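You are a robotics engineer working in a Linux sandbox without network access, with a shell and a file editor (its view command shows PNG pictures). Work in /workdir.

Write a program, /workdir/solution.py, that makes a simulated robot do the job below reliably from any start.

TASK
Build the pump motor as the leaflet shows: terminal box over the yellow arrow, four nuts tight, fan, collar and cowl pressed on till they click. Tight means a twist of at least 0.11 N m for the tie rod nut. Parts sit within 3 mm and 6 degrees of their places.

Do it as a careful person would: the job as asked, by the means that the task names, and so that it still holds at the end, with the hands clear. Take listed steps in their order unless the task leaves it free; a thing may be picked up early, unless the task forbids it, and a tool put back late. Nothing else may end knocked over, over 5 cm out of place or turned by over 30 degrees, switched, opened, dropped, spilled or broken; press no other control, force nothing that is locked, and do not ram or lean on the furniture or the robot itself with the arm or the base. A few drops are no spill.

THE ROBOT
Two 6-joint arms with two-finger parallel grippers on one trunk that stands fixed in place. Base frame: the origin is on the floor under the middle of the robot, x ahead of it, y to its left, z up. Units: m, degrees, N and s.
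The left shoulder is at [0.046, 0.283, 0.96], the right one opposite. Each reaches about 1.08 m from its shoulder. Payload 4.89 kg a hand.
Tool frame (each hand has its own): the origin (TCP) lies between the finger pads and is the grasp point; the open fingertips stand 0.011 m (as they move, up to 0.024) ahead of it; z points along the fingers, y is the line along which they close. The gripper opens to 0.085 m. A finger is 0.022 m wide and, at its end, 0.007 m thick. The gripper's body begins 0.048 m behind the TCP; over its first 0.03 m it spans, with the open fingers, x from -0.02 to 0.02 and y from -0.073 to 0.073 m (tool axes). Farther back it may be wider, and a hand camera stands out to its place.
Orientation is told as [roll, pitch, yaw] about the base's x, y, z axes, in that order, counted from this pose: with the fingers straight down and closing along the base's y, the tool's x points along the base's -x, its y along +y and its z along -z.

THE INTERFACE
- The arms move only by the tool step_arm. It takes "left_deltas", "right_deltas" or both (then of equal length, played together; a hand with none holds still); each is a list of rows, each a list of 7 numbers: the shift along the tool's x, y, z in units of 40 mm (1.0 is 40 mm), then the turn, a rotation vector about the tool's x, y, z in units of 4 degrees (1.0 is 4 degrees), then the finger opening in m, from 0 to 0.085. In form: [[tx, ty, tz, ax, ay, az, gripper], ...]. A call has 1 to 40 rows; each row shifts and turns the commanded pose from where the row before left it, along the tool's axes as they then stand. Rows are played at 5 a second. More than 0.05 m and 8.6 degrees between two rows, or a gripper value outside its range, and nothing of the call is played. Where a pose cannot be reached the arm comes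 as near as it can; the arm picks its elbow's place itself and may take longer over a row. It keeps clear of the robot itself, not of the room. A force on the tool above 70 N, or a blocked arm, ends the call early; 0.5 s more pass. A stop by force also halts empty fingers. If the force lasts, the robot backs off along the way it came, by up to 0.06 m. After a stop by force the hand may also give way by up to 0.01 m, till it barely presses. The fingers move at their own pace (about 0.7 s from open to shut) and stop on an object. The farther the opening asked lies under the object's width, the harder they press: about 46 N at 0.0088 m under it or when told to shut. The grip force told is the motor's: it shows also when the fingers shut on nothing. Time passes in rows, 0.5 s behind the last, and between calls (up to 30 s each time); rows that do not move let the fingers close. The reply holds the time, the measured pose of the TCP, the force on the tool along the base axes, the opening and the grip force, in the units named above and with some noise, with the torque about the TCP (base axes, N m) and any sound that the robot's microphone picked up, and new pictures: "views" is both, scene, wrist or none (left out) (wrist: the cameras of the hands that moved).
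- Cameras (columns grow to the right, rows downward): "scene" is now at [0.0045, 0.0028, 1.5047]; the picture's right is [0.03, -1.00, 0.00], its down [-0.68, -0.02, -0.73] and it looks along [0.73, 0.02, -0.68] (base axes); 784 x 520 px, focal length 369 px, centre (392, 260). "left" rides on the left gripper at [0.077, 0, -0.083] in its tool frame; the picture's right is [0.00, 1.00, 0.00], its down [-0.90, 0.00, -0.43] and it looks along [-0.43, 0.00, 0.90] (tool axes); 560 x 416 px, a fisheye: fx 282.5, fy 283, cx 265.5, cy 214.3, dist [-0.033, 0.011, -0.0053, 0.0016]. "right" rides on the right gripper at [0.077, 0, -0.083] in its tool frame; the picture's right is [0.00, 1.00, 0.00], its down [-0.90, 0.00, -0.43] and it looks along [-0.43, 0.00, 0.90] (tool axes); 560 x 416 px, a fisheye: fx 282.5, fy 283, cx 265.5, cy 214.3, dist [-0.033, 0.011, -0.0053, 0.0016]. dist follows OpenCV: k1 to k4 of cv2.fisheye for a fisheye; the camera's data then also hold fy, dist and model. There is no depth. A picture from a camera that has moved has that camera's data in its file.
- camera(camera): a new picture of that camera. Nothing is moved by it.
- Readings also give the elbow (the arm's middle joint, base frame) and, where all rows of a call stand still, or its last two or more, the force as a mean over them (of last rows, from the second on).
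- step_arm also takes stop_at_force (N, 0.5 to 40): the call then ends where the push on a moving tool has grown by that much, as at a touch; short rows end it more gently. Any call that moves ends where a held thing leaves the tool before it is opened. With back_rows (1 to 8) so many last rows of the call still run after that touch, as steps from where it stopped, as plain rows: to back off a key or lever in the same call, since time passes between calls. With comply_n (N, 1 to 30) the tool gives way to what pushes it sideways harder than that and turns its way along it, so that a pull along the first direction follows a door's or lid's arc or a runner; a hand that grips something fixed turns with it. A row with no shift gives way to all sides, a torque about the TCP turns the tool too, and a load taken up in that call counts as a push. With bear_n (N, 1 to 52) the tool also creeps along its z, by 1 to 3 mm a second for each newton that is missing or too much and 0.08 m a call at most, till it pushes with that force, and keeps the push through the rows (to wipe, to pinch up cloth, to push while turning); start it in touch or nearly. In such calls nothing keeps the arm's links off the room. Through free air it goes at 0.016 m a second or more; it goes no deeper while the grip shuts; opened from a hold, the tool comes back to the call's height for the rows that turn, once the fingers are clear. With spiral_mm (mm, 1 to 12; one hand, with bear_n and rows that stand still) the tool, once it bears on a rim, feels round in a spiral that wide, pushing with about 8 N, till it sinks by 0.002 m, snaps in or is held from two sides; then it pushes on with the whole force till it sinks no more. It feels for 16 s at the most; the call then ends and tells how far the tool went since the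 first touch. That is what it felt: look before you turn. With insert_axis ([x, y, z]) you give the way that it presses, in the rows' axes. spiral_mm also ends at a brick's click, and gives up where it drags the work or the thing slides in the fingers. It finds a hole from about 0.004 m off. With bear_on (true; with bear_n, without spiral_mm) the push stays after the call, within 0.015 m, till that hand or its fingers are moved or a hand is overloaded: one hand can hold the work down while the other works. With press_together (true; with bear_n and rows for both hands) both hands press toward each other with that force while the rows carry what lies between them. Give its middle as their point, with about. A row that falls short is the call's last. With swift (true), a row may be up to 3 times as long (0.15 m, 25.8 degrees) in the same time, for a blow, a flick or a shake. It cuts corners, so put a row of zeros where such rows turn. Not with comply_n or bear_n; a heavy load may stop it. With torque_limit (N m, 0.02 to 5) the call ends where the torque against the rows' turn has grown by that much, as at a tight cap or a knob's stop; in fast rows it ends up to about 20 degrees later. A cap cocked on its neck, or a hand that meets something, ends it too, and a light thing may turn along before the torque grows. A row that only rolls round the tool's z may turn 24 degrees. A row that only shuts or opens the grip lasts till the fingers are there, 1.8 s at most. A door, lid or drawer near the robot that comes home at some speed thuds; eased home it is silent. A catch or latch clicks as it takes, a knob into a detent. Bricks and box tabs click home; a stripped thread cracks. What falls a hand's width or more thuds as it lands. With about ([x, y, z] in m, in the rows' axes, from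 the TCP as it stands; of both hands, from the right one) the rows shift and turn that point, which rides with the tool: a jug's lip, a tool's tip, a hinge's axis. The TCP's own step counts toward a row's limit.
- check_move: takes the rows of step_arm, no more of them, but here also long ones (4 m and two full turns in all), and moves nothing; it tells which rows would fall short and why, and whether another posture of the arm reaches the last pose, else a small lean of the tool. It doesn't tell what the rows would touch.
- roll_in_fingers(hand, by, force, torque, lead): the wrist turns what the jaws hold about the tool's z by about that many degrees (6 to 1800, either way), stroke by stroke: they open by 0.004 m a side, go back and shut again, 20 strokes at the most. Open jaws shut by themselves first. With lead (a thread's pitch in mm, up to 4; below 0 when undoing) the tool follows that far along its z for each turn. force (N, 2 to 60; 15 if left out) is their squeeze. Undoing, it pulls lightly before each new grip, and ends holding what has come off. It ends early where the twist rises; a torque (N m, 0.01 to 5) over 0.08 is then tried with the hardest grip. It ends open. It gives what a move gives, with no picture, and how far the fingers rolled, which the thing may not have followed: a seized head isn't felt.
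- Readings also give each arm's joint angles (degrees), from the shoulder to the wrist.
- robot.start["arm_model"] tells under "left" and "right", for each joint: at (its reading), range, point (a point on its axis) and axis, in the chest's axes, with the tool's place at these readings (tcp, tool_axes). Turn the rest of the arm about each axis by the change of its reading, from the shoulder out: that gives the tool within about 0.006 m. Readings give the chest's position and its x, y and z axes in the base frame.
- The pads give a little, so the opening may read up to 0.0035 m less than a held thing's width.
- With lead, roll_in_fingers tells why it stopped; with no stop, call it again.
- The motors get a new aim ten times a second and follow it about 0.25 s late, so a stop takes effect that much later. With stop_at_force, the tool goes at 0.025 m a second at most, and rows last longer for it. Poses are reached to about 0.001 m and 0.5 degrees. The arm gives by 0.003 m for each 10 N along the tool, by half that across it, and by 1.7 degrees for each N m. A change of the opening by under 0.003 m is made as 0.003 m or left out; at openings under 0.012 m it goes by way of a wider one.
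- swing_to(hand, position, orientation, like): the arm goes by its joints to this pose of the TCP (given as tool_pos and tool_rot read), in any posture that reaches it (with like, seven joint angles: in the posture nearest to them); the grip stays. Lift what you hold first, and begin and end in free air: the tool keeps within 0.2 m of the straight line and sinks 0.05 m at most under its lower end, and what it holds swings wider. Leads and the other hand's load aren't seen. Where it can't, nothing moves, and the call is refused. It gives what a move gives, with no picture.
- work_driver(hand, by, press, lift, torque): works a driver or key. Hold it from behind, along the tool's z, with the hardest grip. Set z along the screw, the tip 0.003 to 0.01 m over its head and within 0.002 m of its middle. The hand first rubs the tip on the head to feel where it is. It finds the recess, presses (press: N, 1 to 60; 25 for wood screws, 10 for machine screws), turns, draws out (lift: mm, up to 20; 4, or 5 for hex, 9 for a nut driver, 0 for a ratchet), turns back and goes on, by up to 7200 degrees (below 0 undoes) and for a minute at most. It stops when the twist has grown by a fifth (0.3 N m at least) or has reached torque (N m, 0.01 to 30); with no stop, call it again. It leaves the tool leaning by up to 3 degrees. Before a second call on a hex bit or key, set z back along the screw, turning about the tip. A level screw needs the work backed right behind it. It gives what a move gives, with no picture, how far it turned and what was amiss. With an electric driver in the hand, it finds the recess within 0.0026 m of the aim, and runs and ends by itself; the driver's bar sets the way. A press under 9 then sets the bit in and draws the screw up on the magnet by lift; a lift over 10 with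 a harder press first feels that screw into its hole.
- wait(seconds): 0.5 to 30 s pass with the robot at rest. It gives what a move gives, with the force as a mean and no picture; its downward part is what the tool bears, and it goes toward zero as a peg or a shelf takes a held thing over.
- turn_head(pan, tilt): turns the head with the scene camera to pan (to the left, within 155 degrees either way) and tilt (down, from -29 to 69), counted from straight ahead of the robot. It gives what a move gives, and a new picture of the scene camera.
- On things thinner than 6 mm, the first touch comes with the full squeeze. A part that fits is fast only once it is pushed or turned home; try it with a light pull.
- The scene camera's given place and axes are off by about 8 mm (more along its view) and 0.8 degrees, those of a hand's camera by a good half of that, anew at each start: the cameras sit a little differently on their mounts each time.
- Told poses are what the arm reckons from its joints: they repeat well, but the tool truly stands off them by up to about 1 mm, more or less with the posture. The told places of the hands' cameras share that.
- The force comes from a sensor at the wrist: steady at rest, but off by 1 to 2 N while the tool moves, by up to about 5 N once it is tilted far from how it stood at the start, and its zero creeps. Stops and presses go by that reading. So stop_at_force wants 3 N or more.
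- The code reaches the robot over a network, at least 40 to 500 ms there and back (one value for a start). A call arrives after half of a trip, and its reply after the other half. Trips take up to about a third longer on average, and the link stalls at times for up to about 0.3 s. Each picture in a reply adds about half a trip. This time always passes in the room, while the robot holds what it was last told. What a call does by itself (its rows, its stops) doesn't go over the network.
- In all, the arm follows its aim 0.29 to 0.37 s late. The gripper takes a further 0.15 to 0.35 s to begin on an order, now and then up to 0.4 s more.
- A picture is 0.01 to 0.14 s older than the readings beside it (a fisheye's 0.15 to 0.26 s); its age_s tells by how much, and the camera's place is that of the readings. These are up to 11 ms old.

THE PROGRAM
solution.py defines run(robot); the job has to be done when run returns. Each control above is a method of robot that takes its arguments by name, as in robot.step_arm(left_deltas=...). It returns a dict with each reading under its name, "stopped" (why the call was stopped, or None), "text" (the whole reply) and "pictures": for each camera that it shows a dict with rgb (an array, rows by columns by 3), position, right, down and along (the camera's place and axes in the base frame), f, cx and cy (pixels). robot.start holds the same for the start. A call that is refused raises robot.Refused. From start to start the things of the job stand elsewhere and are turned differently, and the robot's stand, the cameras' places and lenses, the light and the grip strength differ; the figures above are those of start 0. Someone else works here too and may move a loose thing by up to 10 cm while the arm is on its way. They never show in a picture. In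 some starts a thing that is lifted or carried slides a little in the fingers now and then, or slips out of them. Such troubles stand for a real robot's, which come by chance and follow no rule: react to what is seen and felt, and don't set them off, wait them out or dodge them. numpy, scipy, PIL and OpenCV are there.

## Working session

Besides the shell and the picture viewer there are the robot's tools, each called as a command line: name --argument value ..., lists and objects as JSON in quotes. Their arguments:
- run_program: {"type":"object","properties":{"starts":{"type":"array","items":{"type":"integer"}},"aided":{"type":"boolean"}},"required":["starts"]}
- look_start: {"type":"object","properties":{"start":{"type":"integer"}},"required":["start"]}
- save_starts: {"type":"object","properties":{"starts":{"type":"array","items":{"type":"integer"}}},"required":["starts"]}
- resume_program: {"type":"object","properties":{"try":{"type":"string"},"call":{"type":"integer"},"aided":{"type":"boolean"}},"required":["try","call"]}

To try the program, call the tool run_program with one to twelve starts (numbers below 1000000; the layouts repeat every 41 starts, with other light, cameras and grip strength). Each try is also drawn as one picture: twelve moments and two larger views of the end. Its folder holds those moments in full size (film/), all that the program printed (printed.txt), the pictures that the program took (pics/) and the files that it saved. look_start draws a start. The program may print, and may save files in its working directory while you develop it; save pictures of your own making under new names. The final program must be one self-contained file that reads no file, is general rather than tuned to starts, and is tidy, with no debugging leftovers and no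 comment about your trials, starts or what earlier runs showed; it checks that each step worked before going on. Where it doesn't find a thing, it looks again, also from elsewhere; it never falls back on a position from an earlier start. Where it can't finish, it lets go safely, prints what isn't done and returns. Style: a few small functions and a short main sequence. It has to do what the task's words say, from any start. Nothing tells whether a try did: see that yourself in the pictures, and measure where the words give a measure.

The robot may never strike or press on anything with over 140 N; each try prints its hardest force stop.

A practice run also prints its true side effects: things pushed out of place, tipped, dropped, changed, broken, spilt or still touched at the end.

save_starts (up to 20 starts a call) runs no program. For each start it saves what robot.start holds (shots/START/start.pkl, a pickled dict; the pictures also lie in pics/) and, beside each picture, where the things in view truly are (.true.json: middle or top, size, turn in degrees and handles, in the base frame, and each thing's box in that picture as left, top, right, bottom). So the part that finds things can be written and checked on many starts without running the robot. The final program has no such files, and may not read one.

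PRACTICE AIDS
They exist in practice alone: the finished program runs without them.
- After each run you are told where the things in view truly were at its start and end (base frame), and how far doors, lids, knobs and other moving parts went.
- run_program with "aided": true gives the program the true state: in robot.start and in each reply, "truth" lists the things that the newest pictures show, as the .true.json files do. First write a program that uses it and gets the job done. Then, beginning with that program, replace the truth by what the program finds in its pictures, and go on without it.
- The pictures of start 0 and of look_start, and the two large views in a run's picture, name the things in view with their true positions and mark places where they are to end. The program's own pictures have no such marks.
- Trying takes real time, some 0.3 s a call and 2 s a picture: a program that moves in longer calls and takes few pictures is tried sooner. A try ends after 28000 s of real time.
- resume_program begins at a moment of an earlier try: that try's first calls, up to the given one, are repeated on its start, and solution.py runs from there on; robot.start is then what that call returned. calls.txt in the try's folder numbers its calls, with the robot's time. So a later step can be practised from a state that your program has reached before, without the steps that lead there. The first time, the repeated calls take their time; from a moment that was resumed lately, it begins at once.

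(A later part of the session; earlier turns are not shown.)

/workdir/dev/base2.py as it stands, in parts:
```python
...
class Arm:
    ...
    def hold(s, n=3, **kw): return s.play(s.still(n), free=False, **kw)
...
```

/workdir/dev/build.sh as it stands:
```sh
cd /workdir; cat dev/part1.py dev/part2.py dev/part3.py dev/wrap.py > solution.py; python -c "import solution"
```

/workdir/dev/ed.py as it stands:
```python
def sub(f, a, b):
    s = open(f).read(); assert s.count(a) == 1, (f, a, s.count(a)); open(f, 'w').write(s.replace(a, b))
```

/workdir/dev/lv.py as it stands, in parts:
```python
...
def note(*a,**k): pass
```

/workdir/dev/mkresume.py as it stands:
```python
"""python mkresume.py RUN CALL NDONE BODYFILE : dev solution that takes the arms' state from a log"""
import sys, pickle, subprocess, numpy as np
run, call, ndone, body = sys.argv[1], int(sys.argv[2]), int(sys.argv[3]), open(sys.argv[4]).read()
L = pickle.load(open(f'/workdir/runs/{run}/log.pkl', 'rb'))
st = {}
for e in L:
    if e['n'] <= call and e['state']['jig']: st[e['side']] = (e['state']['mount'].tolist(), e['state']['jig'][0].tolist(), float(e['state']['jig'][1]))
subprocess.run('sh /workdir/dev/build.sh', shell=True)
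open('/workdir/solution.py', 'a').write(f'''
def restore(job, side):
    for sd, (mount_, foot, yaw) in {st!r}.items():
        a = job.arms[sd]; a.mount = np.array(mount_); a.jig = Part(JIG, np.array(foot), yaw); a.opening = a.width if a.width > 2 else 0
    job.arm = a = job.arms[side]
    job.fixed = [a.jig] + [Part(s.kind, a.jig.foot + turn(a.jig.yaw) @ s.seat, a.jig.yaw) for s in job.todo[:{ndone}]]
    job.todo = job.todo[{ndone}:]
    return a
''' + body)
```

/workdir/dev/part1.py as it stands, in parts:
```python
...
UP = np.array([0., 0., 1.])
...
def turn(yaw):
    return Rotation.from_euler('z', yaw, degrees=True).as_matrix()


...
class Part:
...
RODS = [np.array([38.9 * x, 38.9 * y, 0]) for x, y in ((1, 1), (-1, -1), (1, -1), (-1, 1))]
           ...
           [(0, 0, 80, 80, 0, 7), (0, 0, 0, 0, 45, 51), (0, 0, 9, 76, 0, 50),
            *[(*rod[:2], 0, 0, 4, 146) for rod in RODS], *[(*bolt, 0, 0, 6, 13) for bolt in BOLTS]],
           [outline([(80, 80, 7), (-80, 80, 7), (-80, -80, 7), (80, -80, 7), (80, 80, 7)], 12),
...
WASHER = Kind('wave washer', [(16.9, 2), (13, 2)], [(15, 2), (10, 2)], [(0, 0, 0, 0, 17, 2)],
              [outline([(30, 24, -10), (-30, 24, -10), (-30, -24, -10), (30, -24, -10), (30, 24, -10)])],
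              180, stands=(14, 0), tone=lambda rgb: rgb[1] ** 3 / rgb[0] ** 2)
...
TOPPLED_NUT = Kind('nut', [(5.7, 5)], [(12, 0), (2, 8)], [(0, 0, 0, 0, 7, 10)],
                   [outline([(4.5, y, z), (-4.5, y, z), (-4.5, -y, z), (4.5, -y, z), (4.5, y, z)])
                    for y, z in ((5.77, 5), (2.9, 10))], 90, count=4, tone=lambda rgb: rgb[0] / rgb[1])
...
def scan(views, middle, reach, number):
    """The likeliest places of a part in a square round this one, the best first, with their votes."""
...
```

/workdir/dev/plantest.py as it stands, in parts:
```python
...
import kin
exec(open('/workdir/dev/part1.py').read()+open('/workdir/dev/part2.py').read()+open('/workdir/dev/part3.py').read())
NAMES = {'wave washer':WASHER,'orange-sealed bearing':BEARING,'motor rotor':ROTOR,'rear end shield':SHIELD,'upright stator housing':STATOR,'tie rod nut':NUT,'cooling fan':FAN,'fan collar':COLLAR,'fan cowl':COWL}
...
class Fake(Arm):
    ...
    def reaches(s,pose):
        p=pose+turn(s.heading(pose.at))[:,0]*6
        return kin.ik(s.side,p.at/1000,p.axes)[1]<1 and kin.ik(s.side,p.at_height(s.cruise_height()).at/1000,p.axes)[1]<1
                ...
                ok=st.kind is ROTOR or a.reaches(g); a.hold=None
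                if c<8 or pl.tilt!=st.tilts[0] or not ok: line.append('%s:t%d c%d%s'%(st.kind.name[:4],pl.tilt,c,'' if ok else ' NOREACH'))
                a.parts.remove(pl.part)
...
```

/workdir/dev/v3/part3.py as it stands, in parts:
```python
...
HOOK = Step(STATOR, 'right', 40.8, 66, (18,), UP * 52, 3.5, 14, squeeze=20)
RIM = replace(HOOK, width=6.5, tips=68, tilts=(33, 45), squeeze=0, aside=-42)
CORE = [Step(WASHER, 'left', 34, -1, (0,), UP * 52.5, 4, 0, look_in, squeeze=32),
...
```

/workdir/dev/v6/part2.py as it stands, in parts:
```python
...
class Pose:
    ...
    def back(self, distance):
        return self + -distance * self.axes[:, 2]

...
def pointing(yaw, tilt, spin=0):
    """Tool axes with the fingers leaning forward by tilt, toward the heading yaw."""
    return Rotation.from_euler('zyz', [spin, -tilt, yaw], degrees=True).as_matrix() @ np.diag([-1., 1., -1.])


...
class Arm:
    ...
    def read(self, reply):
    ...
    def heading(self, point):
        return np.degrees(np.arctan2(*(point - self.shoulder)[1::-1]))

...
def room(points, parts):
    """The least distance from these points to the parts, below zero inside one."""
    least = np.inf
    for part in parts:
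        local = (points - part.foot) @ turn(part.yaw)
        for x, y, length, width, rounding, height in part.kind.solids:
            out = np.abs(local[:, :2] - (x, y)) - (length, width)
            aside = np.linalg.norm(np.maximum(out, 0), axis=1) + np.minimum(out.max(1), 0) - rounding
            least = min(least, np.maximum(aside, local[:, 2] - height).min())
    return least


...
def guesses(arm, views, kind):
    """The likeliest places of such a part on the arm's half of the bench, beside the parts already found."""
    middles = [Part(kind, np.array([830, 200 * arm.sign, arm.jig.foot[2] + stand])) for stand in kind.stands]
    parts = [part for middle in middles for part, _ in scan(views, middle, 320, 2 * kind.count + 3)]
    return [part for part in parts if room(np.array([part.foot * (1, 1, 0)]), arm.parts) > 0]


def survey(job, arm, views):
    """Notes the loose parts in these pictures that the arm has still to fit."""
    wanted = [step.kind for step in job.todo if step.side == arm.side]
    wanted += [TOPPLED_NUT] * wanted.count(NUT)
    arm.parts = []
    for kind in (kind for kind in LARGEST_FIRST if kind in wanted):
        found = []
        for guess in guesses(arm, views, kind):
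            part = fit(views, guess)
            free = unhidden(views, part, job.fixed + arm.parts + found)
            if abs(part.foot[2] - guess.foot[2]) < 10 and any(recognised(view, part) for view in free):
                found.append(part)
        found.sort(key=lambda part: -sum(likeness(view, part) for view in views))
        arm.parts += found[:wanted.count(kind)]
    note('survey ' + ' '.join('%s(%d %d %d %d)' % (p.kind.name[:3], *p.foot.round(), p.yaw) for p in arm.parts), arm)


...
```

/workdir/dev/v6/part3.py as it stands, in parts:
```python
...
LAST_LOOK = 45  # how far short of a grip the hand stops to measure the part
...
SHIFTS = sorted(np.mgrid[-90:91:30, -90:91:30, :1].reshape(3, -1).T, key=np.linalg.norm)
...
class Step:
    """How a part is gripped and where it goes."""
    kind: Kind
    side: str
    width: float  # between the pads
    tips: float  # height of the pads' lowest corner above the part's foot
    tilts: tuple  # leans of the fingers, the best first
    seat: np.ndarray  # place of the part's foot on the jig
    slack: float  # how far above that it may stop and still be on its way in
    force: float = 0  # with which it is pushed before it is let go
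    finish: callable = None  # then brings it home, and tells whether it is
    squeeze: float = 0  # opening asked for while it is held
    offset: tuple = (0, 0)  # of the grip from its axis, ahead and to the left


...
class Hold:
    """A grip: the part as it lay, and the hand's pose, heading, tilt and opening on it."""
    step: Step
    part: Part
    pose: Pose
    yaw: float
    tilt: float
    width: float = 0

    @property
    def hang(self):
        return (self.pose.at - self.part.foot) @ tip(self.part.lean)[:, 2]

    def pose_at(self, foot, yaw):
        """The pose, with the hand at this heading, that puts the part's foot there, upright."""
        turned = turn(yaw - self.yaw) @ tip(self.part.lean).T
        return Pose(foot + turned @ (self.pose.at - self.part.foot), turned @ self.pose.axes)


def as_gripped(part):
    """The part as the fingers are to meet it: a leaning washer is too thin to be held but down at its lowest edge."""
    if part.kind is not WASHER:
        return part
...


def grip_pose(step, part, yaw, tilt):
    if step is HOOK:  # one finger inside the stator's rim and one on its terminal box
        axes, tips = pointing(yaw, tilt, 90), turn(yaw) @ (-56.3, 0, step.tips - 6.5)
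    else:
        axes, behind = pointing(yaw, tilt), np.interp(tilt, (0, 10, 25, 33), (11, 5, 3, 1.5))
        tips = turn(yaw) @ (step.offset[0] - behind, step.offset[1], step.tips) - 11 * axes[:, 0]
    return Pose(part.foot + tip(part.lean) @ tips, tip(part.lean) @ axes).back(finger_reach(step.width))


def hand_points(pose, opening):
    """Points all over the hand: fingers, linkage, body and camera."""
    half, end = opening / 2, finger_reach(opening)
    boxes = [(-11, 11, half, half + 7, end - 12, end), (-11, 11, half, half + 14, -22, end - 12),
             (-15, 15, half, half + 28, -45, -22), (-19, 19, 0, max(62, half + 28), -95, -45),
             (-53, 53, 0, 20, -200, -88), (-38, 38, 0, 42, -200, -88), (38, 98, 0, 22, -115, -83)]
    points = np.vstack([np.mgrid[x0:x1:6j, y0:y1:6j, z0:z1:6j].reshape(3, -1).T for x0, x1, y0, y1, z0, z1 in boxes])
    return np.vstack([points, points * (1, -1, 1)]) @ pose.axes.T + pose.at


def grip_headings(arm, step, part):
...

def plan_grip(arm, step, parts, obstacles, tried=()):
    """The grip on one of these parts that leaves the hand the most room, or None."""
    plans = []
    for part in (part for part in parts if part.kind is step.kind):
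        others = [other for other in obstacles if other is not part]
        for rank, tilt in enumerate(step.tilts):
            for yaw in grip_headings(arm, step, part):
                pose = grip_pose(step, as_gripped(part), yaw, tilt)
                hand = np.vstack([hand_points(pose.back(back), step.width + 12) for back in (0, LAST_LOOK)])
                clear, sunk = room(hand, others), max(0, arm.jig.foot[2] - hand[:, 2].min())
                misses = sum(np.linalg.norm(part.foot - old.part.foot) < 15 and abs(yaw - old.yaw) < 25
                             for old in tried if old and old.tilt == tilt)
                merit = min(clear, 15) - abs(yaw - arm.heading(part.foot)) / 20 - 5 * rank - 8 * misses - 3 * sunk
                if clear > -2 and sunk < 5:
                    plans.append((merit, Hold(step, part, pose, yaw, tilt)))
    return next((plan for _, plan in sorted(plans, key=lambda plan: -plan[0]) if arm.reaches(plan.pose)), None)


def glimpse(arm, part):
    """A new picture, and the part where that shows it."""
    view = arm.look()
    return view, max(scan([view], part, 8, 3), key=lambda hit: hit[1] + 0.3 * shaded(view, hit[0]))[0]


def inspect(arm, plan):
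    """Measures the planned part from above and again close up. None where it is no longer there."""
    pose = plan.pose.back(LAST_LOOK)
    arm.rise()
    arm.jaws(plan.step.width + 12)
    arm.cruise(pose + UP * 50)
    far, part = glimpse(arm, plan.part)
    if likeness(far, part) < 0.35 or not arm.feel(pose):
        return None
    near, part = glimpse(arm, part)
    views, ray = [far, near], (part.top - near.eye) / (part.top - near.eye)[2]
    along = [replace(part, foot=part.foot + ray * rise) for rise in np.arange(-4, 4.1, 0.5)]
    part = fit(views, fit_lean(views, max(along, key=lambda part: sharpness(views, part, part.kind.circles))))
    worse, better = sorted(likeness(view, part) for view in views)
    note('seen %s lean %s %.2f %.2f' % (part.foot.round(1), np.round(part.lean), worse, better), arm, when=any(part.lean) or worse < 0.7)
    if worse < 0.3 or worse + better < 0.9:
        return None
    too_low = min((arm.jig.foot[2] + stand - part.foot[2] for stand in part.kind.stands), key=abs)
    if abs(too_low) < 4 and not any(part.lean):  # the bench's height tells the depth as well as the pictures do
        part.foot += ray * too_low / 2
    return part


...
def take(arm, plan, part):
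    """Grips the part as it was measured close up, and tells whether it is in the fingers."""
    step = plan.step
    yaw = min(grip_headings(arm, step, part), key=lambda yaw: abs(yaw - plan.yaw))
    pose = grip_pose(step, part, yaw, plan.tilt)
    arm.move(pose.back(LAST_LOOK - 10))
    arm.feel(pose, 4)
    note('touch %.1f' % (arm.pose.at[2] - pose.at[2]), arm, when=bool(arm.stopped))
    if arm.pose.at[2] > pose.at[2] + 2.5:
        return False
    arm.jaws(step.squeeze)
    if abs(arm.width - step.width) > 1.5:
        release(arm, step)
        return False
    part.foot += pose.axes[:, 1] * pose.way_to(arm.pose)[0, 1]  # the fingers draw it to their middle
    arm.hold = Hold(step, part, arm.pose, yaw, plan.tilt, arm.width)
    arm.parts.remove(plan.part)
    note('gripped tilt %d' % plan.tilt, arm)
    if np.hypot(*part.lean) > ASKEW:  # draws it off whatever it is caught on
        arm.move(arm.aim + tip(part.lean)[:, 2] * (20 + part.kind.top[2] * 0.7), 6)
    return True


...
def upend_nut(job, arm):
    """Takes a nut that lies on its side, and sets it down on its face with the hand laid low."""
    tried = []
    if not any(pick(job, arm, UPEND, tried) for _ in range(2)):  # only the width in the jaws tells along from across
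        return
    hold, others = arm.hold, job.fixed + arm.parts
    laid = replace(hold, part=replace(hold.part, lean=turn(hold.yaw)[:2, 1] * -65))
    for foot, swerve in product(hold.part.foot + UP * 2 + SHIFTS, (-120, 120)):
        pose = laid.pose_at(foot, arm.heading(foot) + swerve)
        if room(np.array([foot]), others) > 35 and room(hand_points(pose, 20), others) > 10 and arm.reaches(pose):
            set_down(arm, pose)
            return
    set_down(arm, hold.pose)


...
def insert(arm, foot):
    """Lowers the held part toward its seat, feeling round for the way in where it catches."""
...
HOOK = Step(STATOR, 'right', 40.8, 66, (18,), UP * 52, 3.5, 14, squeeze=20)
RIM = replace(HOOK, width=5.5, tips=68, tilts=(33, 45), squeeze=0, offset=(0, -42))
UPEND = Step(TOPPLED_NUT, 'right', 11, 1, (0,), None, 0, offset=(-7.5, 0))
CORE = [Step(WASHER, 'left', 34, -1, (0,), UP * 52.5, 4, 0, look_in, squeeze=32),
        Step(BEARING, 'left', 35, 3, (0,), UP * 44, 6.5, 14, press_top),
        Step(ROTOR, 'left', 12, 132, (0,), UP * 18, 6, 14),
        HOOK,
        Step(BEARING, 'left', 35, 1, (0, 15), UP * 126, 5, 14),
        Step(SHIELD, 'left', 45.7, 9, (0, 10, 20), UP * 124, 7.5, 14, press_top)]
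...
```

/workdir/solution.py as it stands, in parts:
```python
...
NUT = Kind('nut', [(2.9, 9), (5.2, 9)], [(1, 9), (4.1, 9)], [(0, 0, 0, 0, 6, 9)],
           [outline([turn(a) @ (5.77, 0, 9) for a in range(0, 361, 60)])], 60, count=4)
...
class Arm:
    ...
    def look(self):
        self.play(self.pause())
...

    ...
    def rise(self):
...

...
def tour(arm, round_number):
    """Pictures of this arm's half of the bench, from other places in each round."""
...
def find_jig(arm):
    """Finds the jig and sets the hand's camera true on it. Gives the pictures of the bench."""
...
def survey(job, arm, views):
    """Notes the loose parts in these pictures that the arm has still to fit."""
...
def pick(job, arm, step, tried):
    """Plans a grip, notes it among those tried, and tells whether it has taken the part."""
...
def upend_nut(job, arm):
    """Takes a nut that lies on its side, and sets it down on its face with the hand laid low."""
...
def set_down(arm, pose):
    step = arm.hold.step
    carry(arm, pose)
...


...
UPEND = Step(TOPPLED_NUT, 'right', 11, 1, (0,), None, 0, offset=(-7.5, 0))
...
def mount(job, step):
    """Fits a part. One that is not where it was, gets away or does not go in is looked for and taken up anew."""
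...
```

```bash
cd /workdir/dev; python - <<'EOF'
from ed import sub
sub('part1.py', "*[(*rod[:2], 0, 0, 4, 146) for rod in RODS]", "*[(*rod[:2], 0, 0, 7, 146) for rod in RODS]")
sub('part2.py', '''    middles = [Part(kind, np.array([830, 200 * arm.sign, arm.jig.foot[2] + stand])) for stand in kind.stands]
    parts = [part for middle in middles for part, _ in scan(views, middle, 320, 2 * kind.count + 3)]
    return [part for part in parts if room(np.array([part.foot * (1, 1, 0)]), arm.parts) > 0]
''', '''    for stand in kind.stands:
        hits = scan(views, Part(kind, np.array([830, 200 * arm.sign, arm.jig.foot[2] + stand])), 320, 50)
        parts = [part for part, _ in hits if min(room(part.foot * (1, 1, 0), arm.parts), room(part.top, [arm.jig])) > 0]
        yield from parts[:3 * kind.count + 2]
''')
sub('part2.py', "    for guess in guesses(arm, views, kind):\n        part = find_askew", "    for guess in guesses(arm, views, kind):\n        part = find_askew")
sub('part2.py', "        local = (points - part.foot) @ turn(part.yaw)\n", "        local = np.atleast_2d(points - part.foot) @ turn(part.yaw)\n")
sub('part3.py', '''    if abs(too_low) < 4 and not any(part.lean):  # the bench's height tells the depth as well as the pictures do
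        part.foot += ray * too_low / 2
''', '''    if part.kind is TOPPLED_NUT:  # shows too few edges to tell its depth
        part.foot += ray * too_low
    elif abs(too_low) < 4 and not any(part.lean):  # the bench's height tells the depth as well as the pictures do
        part.foot += ray * too_low / 2
''')
sub('part3.py', "UPEND = Step(TOPPLED_NUT, 'right', 11, 1,", "UPEND = Step(TOPPLED_NUT, 'right', 12, 1,")
sub('part3.py', '''    for foot, swerve in product(hold.part.foot + UP * 2 + SHIFTS, (-120, 120)):
        pose = laid.pose_at(foot, arm.heading(foot) + swerve)
        if room(np.array([foot]), others) > 35 and''', '''    for foot in hold.part.foot + UP * 2 + SHIFTS:
        pose = laid.pose_at(foot, arm.heading(foot) + 90 * arm.sign)  # the wrist stays high, and away from the jig
        if room(foot, others) > 35 and''')
sub('part3.py', "Step(WASHER, 'left', 34, -1, (0,),", "Step(WASHER, 'left', 34, -1, (0, 10, 20),")
sub('part3.py', "np.mgrid[x0:x1:6j, y0:y1:6j, z0:z1:6j]", "np.mgrid[x0:x1:12j, y0:y1:8j, z0:z1:5j]")
EOF
grep -n "product" part?.py; sed -i 's/if c<8 or pl.tilt!=st.tilts\[0\] or not ok/if c<6 or (pl.tilt!=st.tilts[0] and st.kind is not SHIELD) or not ok/' plantest.py; python plantest.py; echo; python - <<'EOF'
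import sys; sys.path.insert(0,'/workdir/dev')
from plantest import *
import time
a=Fake('left')
for foot,lean in (([760,14,744],(3,-19)),([760,14,740],(0,0)),([745,40,740],(0,0)),([790,130,744],(-19,0)),([790,100,747],(0,0)),([850,135,740],(0,0))):
    p=Part(WASHER,np.array(foot,float),0,np.array(lean)); t=time.time()
    pl=plan_grip(a,CORE[0],[p],[a.jig])
    print(foot, pl and (round(pl.yaw),pl.tilt,round(min(room(hand_points(pl.pose.back(b),46),[a.jig]) for b in (0,45)),1)), round(time.time()-t,1))
EOF
```

```text
part1.py:3:from itertools import product
part1.py:85:BOLTS = list(product((-72, 72), repeat=2))
5 stat:NONE | 14 bear:t15 c6 | 15 stat:NONE | 16 bear:t0 c0 | 18 stat:t18 c5 | 21 stat:NONE | 28 bear:t0 c3 nut:t33 c4 | 33 nut:t33 c0 | 36 nut:t33 c0 | 
[760, 14, 744] None 0.4
[760, 14, 740] (-6, 20, np.float64(-1.8)) 0.4
[745, 40, 740] (-4, 0, np.float64(11.3)) 0.4
[790, 130, 744] (-72, 20, np.float64(-1.9)) 0.4
[790, 100, 747] (-14, 20, np.float64(0.1)) 0.4
[850, 135, 740] (-85, 0, np.float64(1.6)) 0.4
```

```bash
cd /workdir/dev; python - <<'EOF'
from ed import sub
sub('part3.py', '''    offset: tuple = (0, 0)  # of the grip from its axis, ahead and to the left
''', '''    slides: tuple = (0,)  # shifts of the pads along their width, ahead
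    aside: float = 0  # of the grip from the part's axis, to the left
''')
sub('part3.py', '''    """A grip: the part as it lay, and the hand's pose, heading, tilt and opening on it."""''', '''    """A grip: the part as it lay, and the hand's pose, heading, tilt, slide and opening on it."""''')
sub('part3.py', '''    tilt: float
    width: float = 0
''', '''    tilt: float
    slide: float
    width: float = 0
''')
sub('part3.py', "def grip_pose(step, part, yaw, tilt):", "def grip_pose(step, part, yaw, tilt, slide=0):")
sub('part3.py', '''        axes, behind = pointing(yaw, tilt), np.interp(tilt, (0, 10, 25, 33), (11, 5, 3, 1.5))
        tips = turn(yaw) @ (step.offset[0] - behind, step.offset[1], step.tips) - 11 * axes[:, 0]
''', '''        axes, behind = pointing(yaw, tilt), max(1.5, np.interp(tilt, (0, 10, 25, 33), (11, 5, 3, 1.5)) - slide)
        tips = turn(yaw) @ (-behind, step.aside, step.tips) - 11 * axes[:, 0]
''')
s = open('part3.py').read()
a = s.index('def plan_grip'); b = s.index('def glimpse')
s = s[:a] + '''def plan_grip(arm, step, parts, obstacles, tried=()):
    """The grip on one of these parts that leaves the hand the most room, or None."""
    plans = []
    for part in (part for part in parts if part.kind is step.kind):
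        others = [other for other in obstacles if other is not part]
        for yaw, tilt, slide in product(grip_headings(arm, step, part), step.tilts, step.slides):
            pose = grip_pose(step, as_gripped(part), yaw, tilt, slide)
            hand = np.vstack([hand_points(pose.back(back), step.width + 12) for back in (0, LAST_LOOK)])
            clear, sunk = room(hand, others), max(0, arm.jig.foot[2] - hand[:, 2].min())
            misses = sum(np.linalg.norm(part.foot - old.part.foot) < 15 and abs(yaw - old.yaw) < 25
                         for old in tried if old and (old.tilt, old.slide) == (tilt, slide))
            awkward = abs(yaw - arm.heading(part.foot)) / 20 + 5 * step.tilts.index(tilt) + abs(slide) / 2
            if clear > -2 and sunk < 5:
                plans.append((min(clear, 15) - awkward - 3 * sunk - 8 * misses, Hold(step, part, pose, yaw, tilt, slide)))
    return next((plan for _, plan in sorted(plans, key=lambda plan: -plan[0]) if arm.reaches(plan.pose)), None)


''' + s[b:]
open('part3.py', 'w').write(s)
sub('part3.py', '''            if clear > -2 and sunk < 5:
                plans.append((min(clear, 15) - awkward - 3 * sunk - 8 * misses, Hold(step, part, pose, yaw, tilt, slide)))
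''', '''            merit = min(clear, 15) - awkward - 3 * sunk - 8 * misses
            if clear > -2 and sunk < 5:
                plans.append((merit, Hold(step, part, pose, yaw, tilt, slide)))
''')
sub('part3.py', "    pose = grip_pose(step, part, yaw, plan.tilt)\n", "    pose = grip_pose(step, part, yaw, plan.tilt, plan.slide)\n")
sub('part3.py', "Hold(step, part, arm.pose, yaw, plan.tilt, arm.width)", "replace(plan, part=part, pose=arm.pose, yaw=yaw, width=arm.width)")
sub('part3.py', "squeeze=0, offset=(0, -42))", "squeeze=0, aside=-42)")
sub('part3.py', "None, 0, offset=(-7.5, 0))", "None, 0, slides=(-7.5,))")
sub('part3.py', "look_in, squeeze=32),", "look_in, squeeze=32, slides=(0, -7, 7)),")
sub('part3.py', "note('gripped tilt %d' % plan.tilt, arm)", "note('gripped tilt %d slide %d' % (plan.tilt, plan.slide), arm)")
EOF
grep -n "offset" part?.py; sed -i 's/or not ok: line/or pl.slide or not ok: line/' plantest.py; python plantest.py; echo; python - <<'EOF'
import sys; sys.path.insert(0,'/workdir/dev')
from plantest import *
import time
a=Fake('left')
for foot,lean in (([760,14,744],(3,-19)),([760,14,740],(0,0)),([745,40,740],(0,0)),([790,130,744],(-19,0)),([850,130,744],(-19,0)),([790,100,747],(0,0)),([785,40,747],(0,0)),([850,135,740],(0,0)),([940,40,744],(0,19)),([850,-50,744],(19,0))):
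    p=Part(WASHER,np.array(foot,float),0,np.array(lean)); t=time.time()
    pl=plan_grip(a,CORE[0],[p],[a.jig])
    print(foot, pl and (round(pl.yaw),pl.tilt,pl.slide,round(min(room(hand_points(pl.pose.back(b),46),[a.jig]) for b in (0,45)),1)), round(time.time()-t,1))
EOF
```

```text
part3.py:245:    for offset in SEARCH:
part3.py:246:        spot = goal + turn(yaw) @ offset
5 stat:NONE | 14 bear:t15 c6 | 15 stat:NONE | 16 bear:t0 c0 | 18 stat:t18 c5 | 21 stat:NONE | 28 bear:t0 c3 nut:t33 c4 | 33 nut:t33 c0 | 36 nut:t33 c0 | 
[760, 14, 744] (-6, 0, -7, np.float64(-0.8)) 1.2
[760, 14, 740] (-6, 0, -7, np.float64(-0.8)) 1.2
[745, 40, 740] (-4, 0, -7, np.float64(18.3)) 1.2
[790, 130, 744] (-72, 0, -7, np.float64(0.6)) 1.2
[850, 130, 744] (-86, 0, -7, np.float64(3.8)) 1.2
[790, 100, 747] (-14, 20, 0, np.float64(0.1)) 1.2
[785, 40, 747] (-3, 10, -7, np.float64(0.1)) 1.2
[850, 135, 740] (-85, 0, -7, np.float64(8.1)) 1.2
[940, 40, 744] None 1.2
[850, -50, 744] None 1.2
```

```bash
cd /workdir/dev; cp part?.py v6/; cat > body.py <<'EOF'
def build(job):
    arm = restore(job, 'left')
    mount(job, CORE[0])
    arm.rise(); arm.look(); note('end %s' % [o for o in arm.robot.truth if o['name'] == 'wave washer'], arm)
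EOF
python mkresume.py 060_start63 79 0 body.py; tail -12 ../solution.py | cut -c1-150
```

```text
def restore(job, side):
    for sd, (mount_, foot, yaw) in {'left': ([3.317106617911328, 1.4321920233305374, 6.904216081249306, -0.006118535903336498, 0.5446039968205746, -0.
        a = job.arms[sd]; a.mount = np.array(mount_); a.jig = Part(JIG, np.array(foot), yaw); a.opening = a.width if a.width > 2 else 0
    job.arm = a = job.arms[side]
    job.fixed = [a.jig] + [Part(s.kind, a.jig.foot + turn(a.jig.yaw) @ s.seat, a.jig.yaw) for s in job.todo[:0]]
    job.todo = job.todo[0:]
    return a
def build(job):
    arm = restore(job, 'left')
    mount(job, CORE[0])
    arm.rise(); arm.look(); note('end %s' % [o for o in arm.robot.truth if o['name'] == 'wave washer'], arm)
```

resume_program --try "060_start63" --call 79 --aided true

```text
start 63: the program ran to its end; ended at 236 s after 50 calls; force stops 0; side effects: none; picture: runs/061_start63/film.png
truly, at the start (base frame, m): wave washer middle [0.73, 0.37, 0.755], turned -90.0 degrees; orange-sealed bearing middle [0.755, 0.212, 0.745], turned -78.0 degrees; orange-sealed bearing middle [0.626, 0.192, 0.745], turned -64.0 degrees; motor rotor middle [0.87, 0.24, 0.825], turned -90.0 degrees; upright stator housing middle [0.965, -0.149, 0.778], turned -84.0 degrees; rear end shield middle [0.95, 0.361, 0.749], turned -98.0 degrees; cooling fan middle [0.875, -0.348, 0.751], turned -125.0 degrees; fan collar middle [0.818, -0.223, 0.744], turned -72.0 degrees; fan cowl middle [1.013, -0.309, 0.765], turned -67.0 degrees
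truly, at the end (base frame, m): 
Done: the motor is built.
```

```bash
cd /workdir; cut -c1-200 runs/061_start63/notes.txt | head -30
```

```text
0 0 miss None   w31.9 F(0 -0 0)
14 153 survey rea(950 360 741 -8) rot(870 239 743 0) bea(755 212 738 0) bea(625 192 739 0) wav(760 14 745 59)   w84.7 F(1 -0 0)
22 178 seen [760.2  14.  743.9] lean [ -1. -17.] 0.82 0.92   w46.1 F(0 0 1)
31 196 seen [759.6  14.  744.5] lean [  3. -19.] 0.82 0.91   w46.1 F(-0 -0 1)
34 202 gripped tilt 10 slide -7 wave w true (760 14 738) d (0.4 -0.1 -1.1) y110 t163  w34.1 F(-0 -1 4)
40 221 lowered wave w true (850 39 792) d (0.2 -0.1 -0.4) y110 t163 togo (0.4 -0.0 -0.2) w34.1 F(-0 0 0)
46 228 washer [0. 0. 0.] 0.86   w42.7 F(0 -0 0)
49 232 end []   w42.7 F(-0 -0 -0)
```

```bash
cd /workdir; sh dev/build.sh; cat >> solution.py <<'EOF'

def build(job):
    arm = job.arm = job.arms['right']
    views = find_jig(arm)
    job.fixed = [arm.jig]
    survey(job, arm, views)
    def nuts(): return sorted({(tuple(o['centre']), o['tilt']) for e in arm.robot.log[-4:] for o in e['truth'] if o['name'] == 'tie rod nut'})
    topple = replace(UPEND, kind=NUT, width=10)
    for k in range(3):
        if not pick(job, arm, topple, []): continue
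        hold = arm.hold
        laid = replace(hold, part=replace(hold.part, lean=turn(hold.yaw)[:2, 1] * -65))
        pose = laid.pose_at(hold.part.foot + UP * 4, arm.heading(hold.part.foot) - 90 + 10 * (k - 1))
        try: set_down(arm, pose if arm.reaches(pose) else hold.pose)
        except Slip: pass
    for k in range(6):
        survey(job, arm, tour(arm, k))
        note('TRUE %s toppled %d' % (nuts(), sum(p.kind is TOPPLED_NUT for p in arm.parts)), arm)
        if not any(p.kind is TOPPLED_NUT for p in arm.parts): break
        try: upend_nut(job, arm)
        except Slip: note('SLIP', arm)
EOF
```

```text
(no output)
```

run_program --starts '[62,3,10,58]' --aided true

```text
start 62: the program ran to its end; ended at 649 s after 338 calls; force stops 0; side effects: none; picture: runs/062_start62/film.png
truly, at the start (base frame, m): wave washer middle [0.73, 0.37, 0.755], turned -90.0 degrees; orange-sealed bearing middle [0.795, 0.279, 0.745], turned -76.0 degrees; orange-sealed bearing middle [0.738, 0.27, 0.745], turned -101.0 degrees; motor rotor middle [0.87, 0.24, 0.825], turned -90.0 degrees; upright stator housing middle [0.997, -0.079, 0.778], turned -118.0 degrees; rear end shield middle [0.833, 0.427, 0.749], turned -44.0 degrees; cooling fan middle [0.831, -0.34, 0.751], turned -111.0 degrees; fan collar middle [0.806, -0.206, 0.744], turned -69.0 degrees; fan cowl middle [1.015, -0.311, 0.765], turned -114.0 degrees; nut driver middle [0.7, 0.043, 0.755], turned -84.0 degrees
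truly, at the end (base frame, m): wave washer middle [0.73, 0.37, 0.755], turned -90.0 degrees; orange-sealed bearing middle [0.795, 0.279, 0.745], turned -76.0 degrees; orange-sealed bearing middle [0.738, 0.27, 0.745], turned -101.0 degrees; motor rotor middle [0.87, 0.24, 0.825], turned -90.0 degrees; upright stator housing middle [0.997, -0.079, 0.778], turned -118.0 degrees; rear end shield middle [0.833, 0.427, 0.749], turned -44.0 degrees; tie rod nut middle [0.639, -0.04, 0.745], turned -158.0 degrees; cooling fan middle [0.831, -0.34, 0.751], turned -111.0 degrees; fan collar middle [0.806, -0.206, 0.744], turned -69.0 degrees; fan cowl middle [1.015, -0.311, 0.765], turned -114.0 degrees
Done: the motor is built.

start 3: the program ran to its end; ended at 625 s after 338 calls; force stops 0; side effects: none; picture: runs/062_start3/film.png
truly, at the start (base frame, m): wave washer middle [0.73, 0.37, 0.755], turned -90.0 degrees; orange-sealed bearing middle [0.781, 0.16, 0.745], turned -58.0 degrees; orange-sealed bearing middle [0.648, 0.227, 0.745], turned -55.0 degrees; motor rotor middle [0.87, 0.24, 0.825], turned -90.0 degrees; upright stator housing middle [0.859, -0.109, 0.778], turned -78.0 degrees; rear end shield middle [0.913, 0.416, 0.749], turned -56.0 degrees; cooling fan middle [0.839, -0.241, 0.751], turned -112.0 degrees; fan collar middle [0.783, -0.333, 0.744], turned -77.0 degrees; fan cowl middle [1.007, -0.291, 0.765], turned -105.0 degrees; nut driver middle [0.639, 0.048, 0.755], turned -85.0 degrees
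truly, at the end (base frame, m): wave washer middle [0.73, 0.37, 0.755], turned -90.0 degrees; orange-sealed bearing middle [0.781, 0.16, 0.745], turned -58.0 degrees; orange-sealed bearing middle [0.648, 0.227, 0.745], turned -55.0 degrees; motor rotor middle [0.87, 0.24, 0.825], turned -90.0 degrees; upright stator housing middle [0.859, -0.109, 0.778], turned -78.0 degrees; rear end shield middle [0.913, 0.416, 0.749], turned -56.0 degrees; tie rod nut middle [0.762, -0.042, 0.745], turned -61.0 degrees; tie rod nut middle [0.636, -0.14, 0.745], turned 179.0 degrees; cooling fan middle [0.839, -0.241, 0.751], turned -112.0 degrees; fan collar middle [0.783, -0.333, 0.744], turned -77.0 degrees; fan cowl middle [1.007, -0.291, 0.765], turned -105.0 degrees; nut driver middle [0.639, 0.048, 0.755], turned -85.0 degrees
Done: the motor is built.

start 10: the program ran to its end; ended at 606 s after 264 calls; force stops 0; side effects: none; picture: runs/062_start10/film.png
truly, at the start (base frame, m): wave washer middle [0.73, 0.37, 0.755], turned -90.0 degrees; orange-sealed bearing middle [0.729, 0.094, 0.745], turned -100.0 degrees; orange-sealed bearing middle [0.705, 0.203, 0.745], turned -101.0 degrees; motor rotor middle [0.87, 0.24, 0.825], turned -90.0 degrees; upright stator housing middle [0.937, -0.169, 0.778], turned -94.0 degrees; rear end shield middle [0.922, 0.422, 0.749], turned -67.0 degrees; cooling fan middle [0.859, -0.309, 0.751], turned -78.0 degrees; fan collar middle [0.621, -0.201, 0.744], turned -104.0 degrees; fan cowl middle [1.007, -0.31, 0.765], turned -83.0 degrees; nut driver middle [0.653, 0.041, 0.755], turned -83.0 degrees
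truly, at the end (base frame, m): wave washer middle [0.73, 0.37, 0.755], turned -90.0 degrees; orange-sealed bearing middle [0.729, 0.094, 0.745], turned -100.0 degrees; orange-sealed bearing middle [0.705, 0.203, 0.745], turned -101.0 degrees; motor rotor middle [0.87, 0.24, 0.825], turned -90.0 degrees; upright stator housing middle [0.937, -0.169, 0.778], turned -94.0 degrees; rear end shield middle [0.922, 0.422, 0.749], turned -67.0 degrees; tie rod nut middle [0.721, 0.0, 0.745], turned -109.0 degrees; cooling fan middle [0.859, -0.309, 0.751], turned -78.0 degrees; fan collar middle [0.667, -0.202, 0.744], turned -116.0 degrees; fan cowl middle [1.007, -0.31, 0.765], turned -83.0 degrees; nut driver middle [0.653, 0.041, 0.755], turned -83.0 degrees
Done: the motor is built.

start 58: the program ran to its end; ended at 653 s after 329 calls; force stops 0; side effects: none; picture: runs/062_start58/film.png
truly, at the start (base frame, m): wave washer middle [0.73, 0.37, 0.755], turned -90.0 degrees; orange-sealed bearing middle [0.729, 0.171, 0.745], turned -105.0 degrees; orange-sealed bearing middle [0.798, 0.18, 0.745], turned -91.0 degrees; motor rotor middle [0.87, 0.24, 0.825], turned -90.0 degrees; upright stator housing middle [0.936, -0.112, 0.778], turned -131.0 degrees; rear end shield middle [0.823, 0.418, 0.749], turned -80.0 degrees; tie rod nut middle [0.727, -0.067, 0.745], turned -96.0 degrees; tie rod nut middle [0.696, -0.118, 0.745], turned -84.0 degrees; tie rod nut middle [0.768, -0.097, 0.745], turned -64.0 degrees; tie rod nut middle [0.754, -0.143, 0.745], turned -61.0 degrees; cooling fan middle [0.866, -0.274, 0.751], turned -121.0 degrees; fan collar middle [0.664, -0.271, 0.744], turned -59.0 degrees; fan cowl middle [0.993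, -0.34, 0.765], turned -87.0 degrees; nut driver middle [0.646, 0.128, 0.755], turned -93.0 degrees
truly, at the end (base frame, m): wave washer middle [0.73, 0.37, 0.755], turned -90.0 degrees; orange-sealed bearing middle [0.729, 0.171, 0.745], turned -105.0 degrees; orange-sealed bearing middle [0.798, 0.18, 0.745], turned -91.0 degrees; motor rotor middle [0.87, 0.24, 0.825], turned -90.0 degrees; upright stator housing middle [0.936, -0.112, 0.778], turned -131.0 degrees; rear end shield middle [0.823, 0.418, 0.749], turned -80.0 degrees; tie rod nut middle [0.734, -0.073, 0.745], turned 180.0 degrees; tie rod nut middle [0.626, -0.047, 0.745], turned -114.0 degrees; tie rod nut middle [0.768, -0.097, 0.745], turned -64.0 degrees; tie rod nut middle [0.755, -0.144, 0.745], turned -62.0 degrees; cooling fan middle [0.866, -0.274, 0.751], turned -121.0 degrees; fan collar middle [0.664, -0.271, 0.744], turned -59.0 degrees; fan cowl middle [0.993, -0.34, 0.765], turned -87.0 degrees; nut driver middle [0.646, 0.128, 0.755], turned -93.0 degrees
Done: the motor is built.
```

```bash
cd /workdir; for s in 62 3 10 58; do echo == $s; grep -v "survey" runs/062_start$s/notes.txt | sed 's/  w[0-9.]* F.*//' | cut -c1-190 | head -32; done
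```

```text
== 62
42 69 gripped tilt 0 slide -7 nut true (638 -31 740) d (0.4 0.0 -0.4) y-97 t0
46 79   MOVED nut (0.4 0.8 -0.1) t65 at (646 -49 960) ['set_down', 'carry', 'cruise', 'move', 'glide']
48 94 set down nut true (640 -34 738) d (1.7 -3.1 -7.4) y-170 t65 togo (0.7 -0.0 1.0) w10.1 F(-2 3 3)
59 115 seen [ 725.9 -149.2  742.2] lean [0 0] 0.68 0.93 
62 121 gripped tilt 0 slide -7 nut true (728 -148 740) d (1.7 1.0 -1.4) y-86 t0
66 132   MOVED nut (0.4 0.1 0.3) t65 at (734 -167 960) ['set_down', 'carry', 'cruise', 'move', 'glide']
68 147 set down nut true (728 -151 738) d (1.2 -2.7 -8.8) y-172 t65 togo (0.5 0.5 1.3) w10.1 F(-2 3 6)
82 174 gripped tilt 0 slide -7 nut true (875 -188 740) d (0.9 0.8 -0.5) y-87 t0
88 196 set down nut true (876 -188 740) d (1.6 0.7 -0.6) y-87 t0 togo (0.3 0.1 0.1) w10.1 F(0 1 1)
104 217 TRUE [((0.638, -0.038, 0.745), 90), ((0.732, -0.153, 0.745), 90), ((0.827, -0.259, 0.745), 0), ((0.876, -0.188, 0.745), 0)] toppled 2 
112 240 seen [ 730.8 -153.6  741.3] lean [0 0] 0.66 0.83 
126 264 seen [637.9 -38.7 740.4] lean [0 0] 0.64 0.75 
145 290 TRUE [((0.638, -0.039, 0.745), 90), ((0.732, -0.153, 0.745), 90), ((0.827, -0.259, 0.745), 0), ((0.876, -0.188, 0.745), 0)] toppled 3 
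153 313 seen [ 730.4 -154.2  742.1] lean [0 0] 0.62 0.78 
167 337 seen [637.6 -39.2 741.5] lean [0 0] 0.62 0.77 
186 364 TRUE [((0.638, -0.038, 0.745), 90), ((0.732, -0.153, 0.745), 90), ((0.827, -0.259, 0.745), 0), ((0.876, -0.188, 0.745), 0)] toppled 2 
194 388 seen [ 733.5 -152.6  736. ] lean [0 0] 0.67 0.87 
208 412 seen [638.1 -38.9 740.4] lean [0 0] 0.67 0.76 
227 439 TRUE [((0.638, -0.039, 0.745), 90), ((0.732, -0.154, 0.745), 90), ((0.827, -0.259, 0.745), 0), ((0.876, -0.188, 0.745), 0)] toppled 2 
235 462 seen [ 731.8 -154.3  740.4] lean [0 0] 0.69 0.74 
249 486 seen [638.1 -39.4 740.4] lean [0 0] 0.62 0.80 
268 513 TRUE [((0.639, -0.039, 0.745), 90), ((0.732, -0.154, 0.745), 90), ((0.827, -0.259, 0.745), 0), ((0.876, -0.188, 0.745), 0)] toppled 2 
290 561 seen [640.4 -39.  736.7] lean [0 0] 0.64 0.75 
309 588 TRUE [((0.639, -0.04, 0.745), 90), ((0.732, -0.154, 0.745), 90), ((0.827, -0.259, 0.745), 0), ((0.876, -0.188, 0.745), 0)] toppled 2 
317 610 seen [ 732.4 -154.6  739.6] lean [0 0] 0.63 0.81 
331 635 seen [638.3 -40.6 741.3] lean [0 0] 0.65 0.80 
== 3
42 65 gripped tilt 0 slide -7 nut true (636 -132 740) d (0.4 -0.6 0.5) y-25 t0
46 76   MOVED nut (-0.3 0.6 0.6) t65 at (641 -150 960) ['set_down', 'carry', 'cruise', 'move', 'glide']
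48 91 set down nut true (637 -135 738) d (1.5 -3.9 -7.0) y-149 t65 togo (-0.1 0.3 1.5) w10.1 F(-4 -2 4)
62 118 gripped tilt 0 slide -7 nut true (705 -228 740) d (0.3 -0.4 0.7) y-30 t0
66 128   MOVED nut (-0.2 0.4 0.4) t65 at (710 -247 960) ['set_down', 'carry', 'cruise', 'move', 'glide']
68 144 set down nut true (706 -232 738) d (0.9 -4.4 -7.1) y-150 t65 togo (0.2 -0.1 1.8) w10.1 F(-3 -2 0)
82 169 gripped tilt 0 slide -7 nut true (763 -86 740) d (0.9 -0.0 0.9) y-109 t0
86 179   MOVED nut (1.6 0.4 0.8) t65 at (773 -102 960) ['set_down', 'carry', 'cruise', 'move', 'glide']
88 190 set down nut true (764 -90 789) d (2.4 -3.9 -6.1) y-158 t65 togo (-0.5 -0.1 52.1) w10.1 F(-3 -3 1)
104 211 TRUE [((0.635, -0.139, 0.745), 90), ((0.705, -0.236, 0.745), 90), ((0.762, -0.042, 0.745), 0), ((0.776, -0.111, 0.745), 90)] toppled 3 
112 233 seen [ 704.7 -235.6  738.8] lean [0 0] 0.58 0.79 
126 256 seen [ 634.5 -138.5  739.4] lean [0 0] 0.53 0.81 
145 282 TRUE [((0.636, -0.14, 0.745), 90), ((0.705, -0.236, 0.745), 90), ((0.762, -0.042, 0.745), 0), ((0.776, -0.111, 0.745), 90)] toppled 3 
153 304 seen [ 704.  -235.7  740.2] lean [0 0] 0.57 0.74 
167 328 seen [ 635.6 -139.   739. ] lean [0 0] 0.49 0.85 
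186 352 TRUE [((0.636, -0.139, 0.745), 90), ((0.704, -0.236, 0.745), 90), ((0.762, -0.042, 0.745), 0), ((0.776, -0.111, 0.745), 90)] toppled 4 
194 375 seen [ 704.4 -235.6  738.9] lean [0 0] 0.59 0.77 
208 398 seen [ 635.3 -138.9  739.3] lean [0 0] 0.50 0.80 
227 424 TRUE [((0.636, -0.139, 0.745), 90), ((0.705, -0.236, 0.745), 90), ((0.762, -0.042, 0.745), 0), ((0.776, -0.111, 0.745), 90)] toppled 3 
235 446 seen [ 704.6 -235.9  739.4] lean [0 0] 0.58 0.80 
249 469 seen [ 635.  -138.8  739.9] lean [0 0] 0.48 0.81 
268 494 TRUE [((0.636, -0.139, 0.745), 90), ((0.705, -0.236, 0.745), 90), ((0.762, -0.042, 0.745), 0), ((0.776, -0.111, 0.745), 90)] toppled 3 
276 517 seen [ 704.3 -235.9  739.4] lean [0 0] 0.59 0.76 
290 541 seen [ 635.4 -139.1  739.4] lean [0 0] 0.45 0.80 
309 565 TRUE [((0.636, -0.14, 0.745), 90), ((0.705, -0.236, 0.745), 90), ((0.762, -0.042, 0.745), 0), ((0.776, -0.111, 0.745), 90)] toppled 3 
317 588 seen [ 704.4 -235.7  739.6] lean [0 0] 0.61 0.80 
331 611 seen [ 635.7 -139.4  738.2] lean [0 0] 0.56 0.79 
== 10
42 81 gripped tilt 0 slide -7 nut true (777 -210 740) d (0.6 1.2 -1.2) y-16 t1
46 94   MOVED nut (1.3 0.7 0.9) t65 at (778 -230 961) ['set_down', 'carry', 'cruise', 'move', 'glide']
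48 109 set down nut true (777 -214 739) d (0.5 -2.6 -7.2) y-161 t66 togo (0.1 -0.2 1.0) w10.1 F(4 1 4)
62 141 gripped tilt 0 slide -7 nut true (774 -78 740) d (0.2 1.7 -0.6) y-35 t0
68 164 set down nut true (774 -78 740) d (0.3 1.9 -0.6) y-35 t0 togo (-0.1 -0.2 0.0) w10.1 F(0 -0 -0)
79 185 seen [755.3 -50.8 748.2] lean [0 0] 0.10 0.95 
93 207 TRUE [((0.721, 0.0, 0.745), 0), ((0.774, -0.078, 0.745), 0), ((0.78, -0.217, 0.745), 90), ((0.846, -0.175, 0.745), 0)] toppled 1 
101 232 seen [ 780.  -217.8  740.3] lean [0 0] 0.67 0.71 
115 261 seen [ 781.4 -219.1  745.2] lean [0 0] 0.40 0.76 
118 268 gripped tilt 0 slide -7 nut true (781 -217 740) d (-0.3 -0.4 -0.7) y-170 t90
122 282   MOVED nut (1.4 0.4 0.9) t25 at (757 -235 960) ['set_down', 'carry', 'cruise', 'move', 'glide']
124 298 set down nut true (752 -219 740) d (1.1 -2.6 -3.2) y15 t25 togo (-0.4 0.0 0.3) w11.5 F(5 1 4)
140 325 TRUE [((0.721, 0.0, 0.745), 0), ((0.753, -0.222, 0.745), 0), ((0.774, -0.078, 0.745), 0), ((0.846, -0.175, 0.745), 0)] toppled 1 
156 367   HEARD thud
169 397   HEARD thud
181 413 TRUE [((0.721, 0.0, 0.745), 0), ((0.753, -0.222, 0.745), 0), ((0.774, -0.078, 0.745), 0), ((0.846, -0.175, 0.745), 0)] toppled 1 
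197 454   HEARD thud
210 485   HEARD thud
222 502 TRUE [((0.721, 0.0, 0.745), 0), ((0.753, -0.222, 0.745), 0), ((0.774, -0.078, 0.745), 0), ((0.846, -0.175, 0.745), 0)] toppled 2 
238 545   HEARD thud
251 575   HEARD thud
263 593 TRUE [((0.721, 0.0, 0.745), 0), ((0.753, -0.222, 0.745), 0), ((0.774, -0.078, 0.745), 0), ((0.846, -0.175, 0.745), 0)] toppled 0 
== 58
42 73 gripped tilt 0 slide -7 nut true (727 -67 740) d (0.5 -0.3 -1.3) y-96 t0
46 85   MOVED nut (-1.3 0.1 -0.5) t65 at (733 -85 960) ['set_down', 'carry', 'cruise', 'move', 'glide']
48 100 set down nut true (727 -70 738) d (0.6 -3.5 -8.2) y-176 t65 togo (-0.0 0.1 0.9) w10.1 F(-2 -0 6)
62 129 gripped tilt 0 slide -7 nut true (696 -118 740) d (-0.9 0.1 -1.0) y-81 t0
66 140   MOVED nut (-0.9 -0.9 -0.2) t65 at (705 -135 960) ['set_down', 'carry', 'cruise', 'move', 'glide']
67 143   STOP stopped in row 10 (right hand): the held thing left the tool; the commanded pose is now the measured one
67 143   HEARD thud
67 143   MOVED nut (-172.7 42.6 34.7) t0 at (705 -136 931) ['run', 'build', 'set_down', 'feel', 'glide']
79 166 gripped tilt 0 slide -7 nut true (754 -143 740) d (-1.0 -0.0 -0.1) y-61 t0
82 172   STOP stopped in row 13 (right hand): the held thing left the tool; the commanded pose is now the measured one
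82 172   HEARD thud
82 172   MOVED nut (-1.0 -0.1 194.2) t0 at (748 -144 960) ['carry', 'cruise', 'rise', 'move', 'glide']
95 188 TRUE [((0.626, -0.047, 0.745), 90), ((0.731, -0.072, 0.745), 90), ((0.755, -0.144, 0.745), 0), ((0.768, -0.097, 0.745), 0)] toppled 2 
103 212 seen [730.9 -72.2 742.3] lean [0 0] 0.61 0.72 
117 238 seen [626.1 -46.9 741.5] lean [0 0] 0.63 0.82 
136 267 TRUE [((0.625, -0.047, 0.745), 90), ((0.731, -0.072, 0.745), 90), ((0.755, -0.144, 0.745), 0), ((0.768, -0.097, 0.745), 0)] toppled 2 
144 290 seen [731.9 -72.  740.1] lean [0 0] 0.63 0.75 
158 317 seen [625.8 -46.7 739.7] lean [0 0] 0.58 0.82 
177 346 TRUE [((0.626, -0.047, 0.745), 90), ((0.731, -0.072, 0.745), 90), ((0.755, -0.144, 0.745), 0), ((0.768, -0.097, 0.745), 0)] toppled 2 
185 370 seen [730.6 -72.2 742. ] lean [0 0] 0.62 0.63 
199 396 seen [626.2 -47.  742.5] lean [0 0] 0.62 0.83 
218 426 TRUE [((0.626, -0.047, 0.745), 90), ((0.731, -0.072, 0.745), 90), ((0.755, -0.144, 0.745), 0), ((0.768, -0.097, 0.745), 0)] toppled 2 
226 449 seen [730.9 -72.5 743.2] lean [0 0] 0.55 0.74 
240 477 seen [626.9 -47.3 742.3] lean [0 0] 0.63 0.85 
259 507 TRUE [((0.626, -0.047, 0.745), 90), ((0.734, -0.073, 0.745), 90), ((0.755, -0.144, 0.745), 0), ((0.768, -0.097, 0.745), 0)] toppled 2 
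267 531 seen [734.6 -73.2 741.6] lean [0 0] 0.56 0.68 
281 558 seen [626.5 -47.  741.7] lean [0 0] 0.60 0.83 
300 587 TRUE [((0.626, -0.046, 0.745), 90), ((0.734, -0.073, 0.745), 90), ((0.755, -0.144, 0.745), 0), ((0.768, -0.097, 0.745), 0)] toppled 2 
308 611 seen [735.2 -73.5 740.8] lean [0 0] 0.53 0.68 
322 638 seen [626.  -48.7 745.9] lean [0 0] 0.58 0.83 
```

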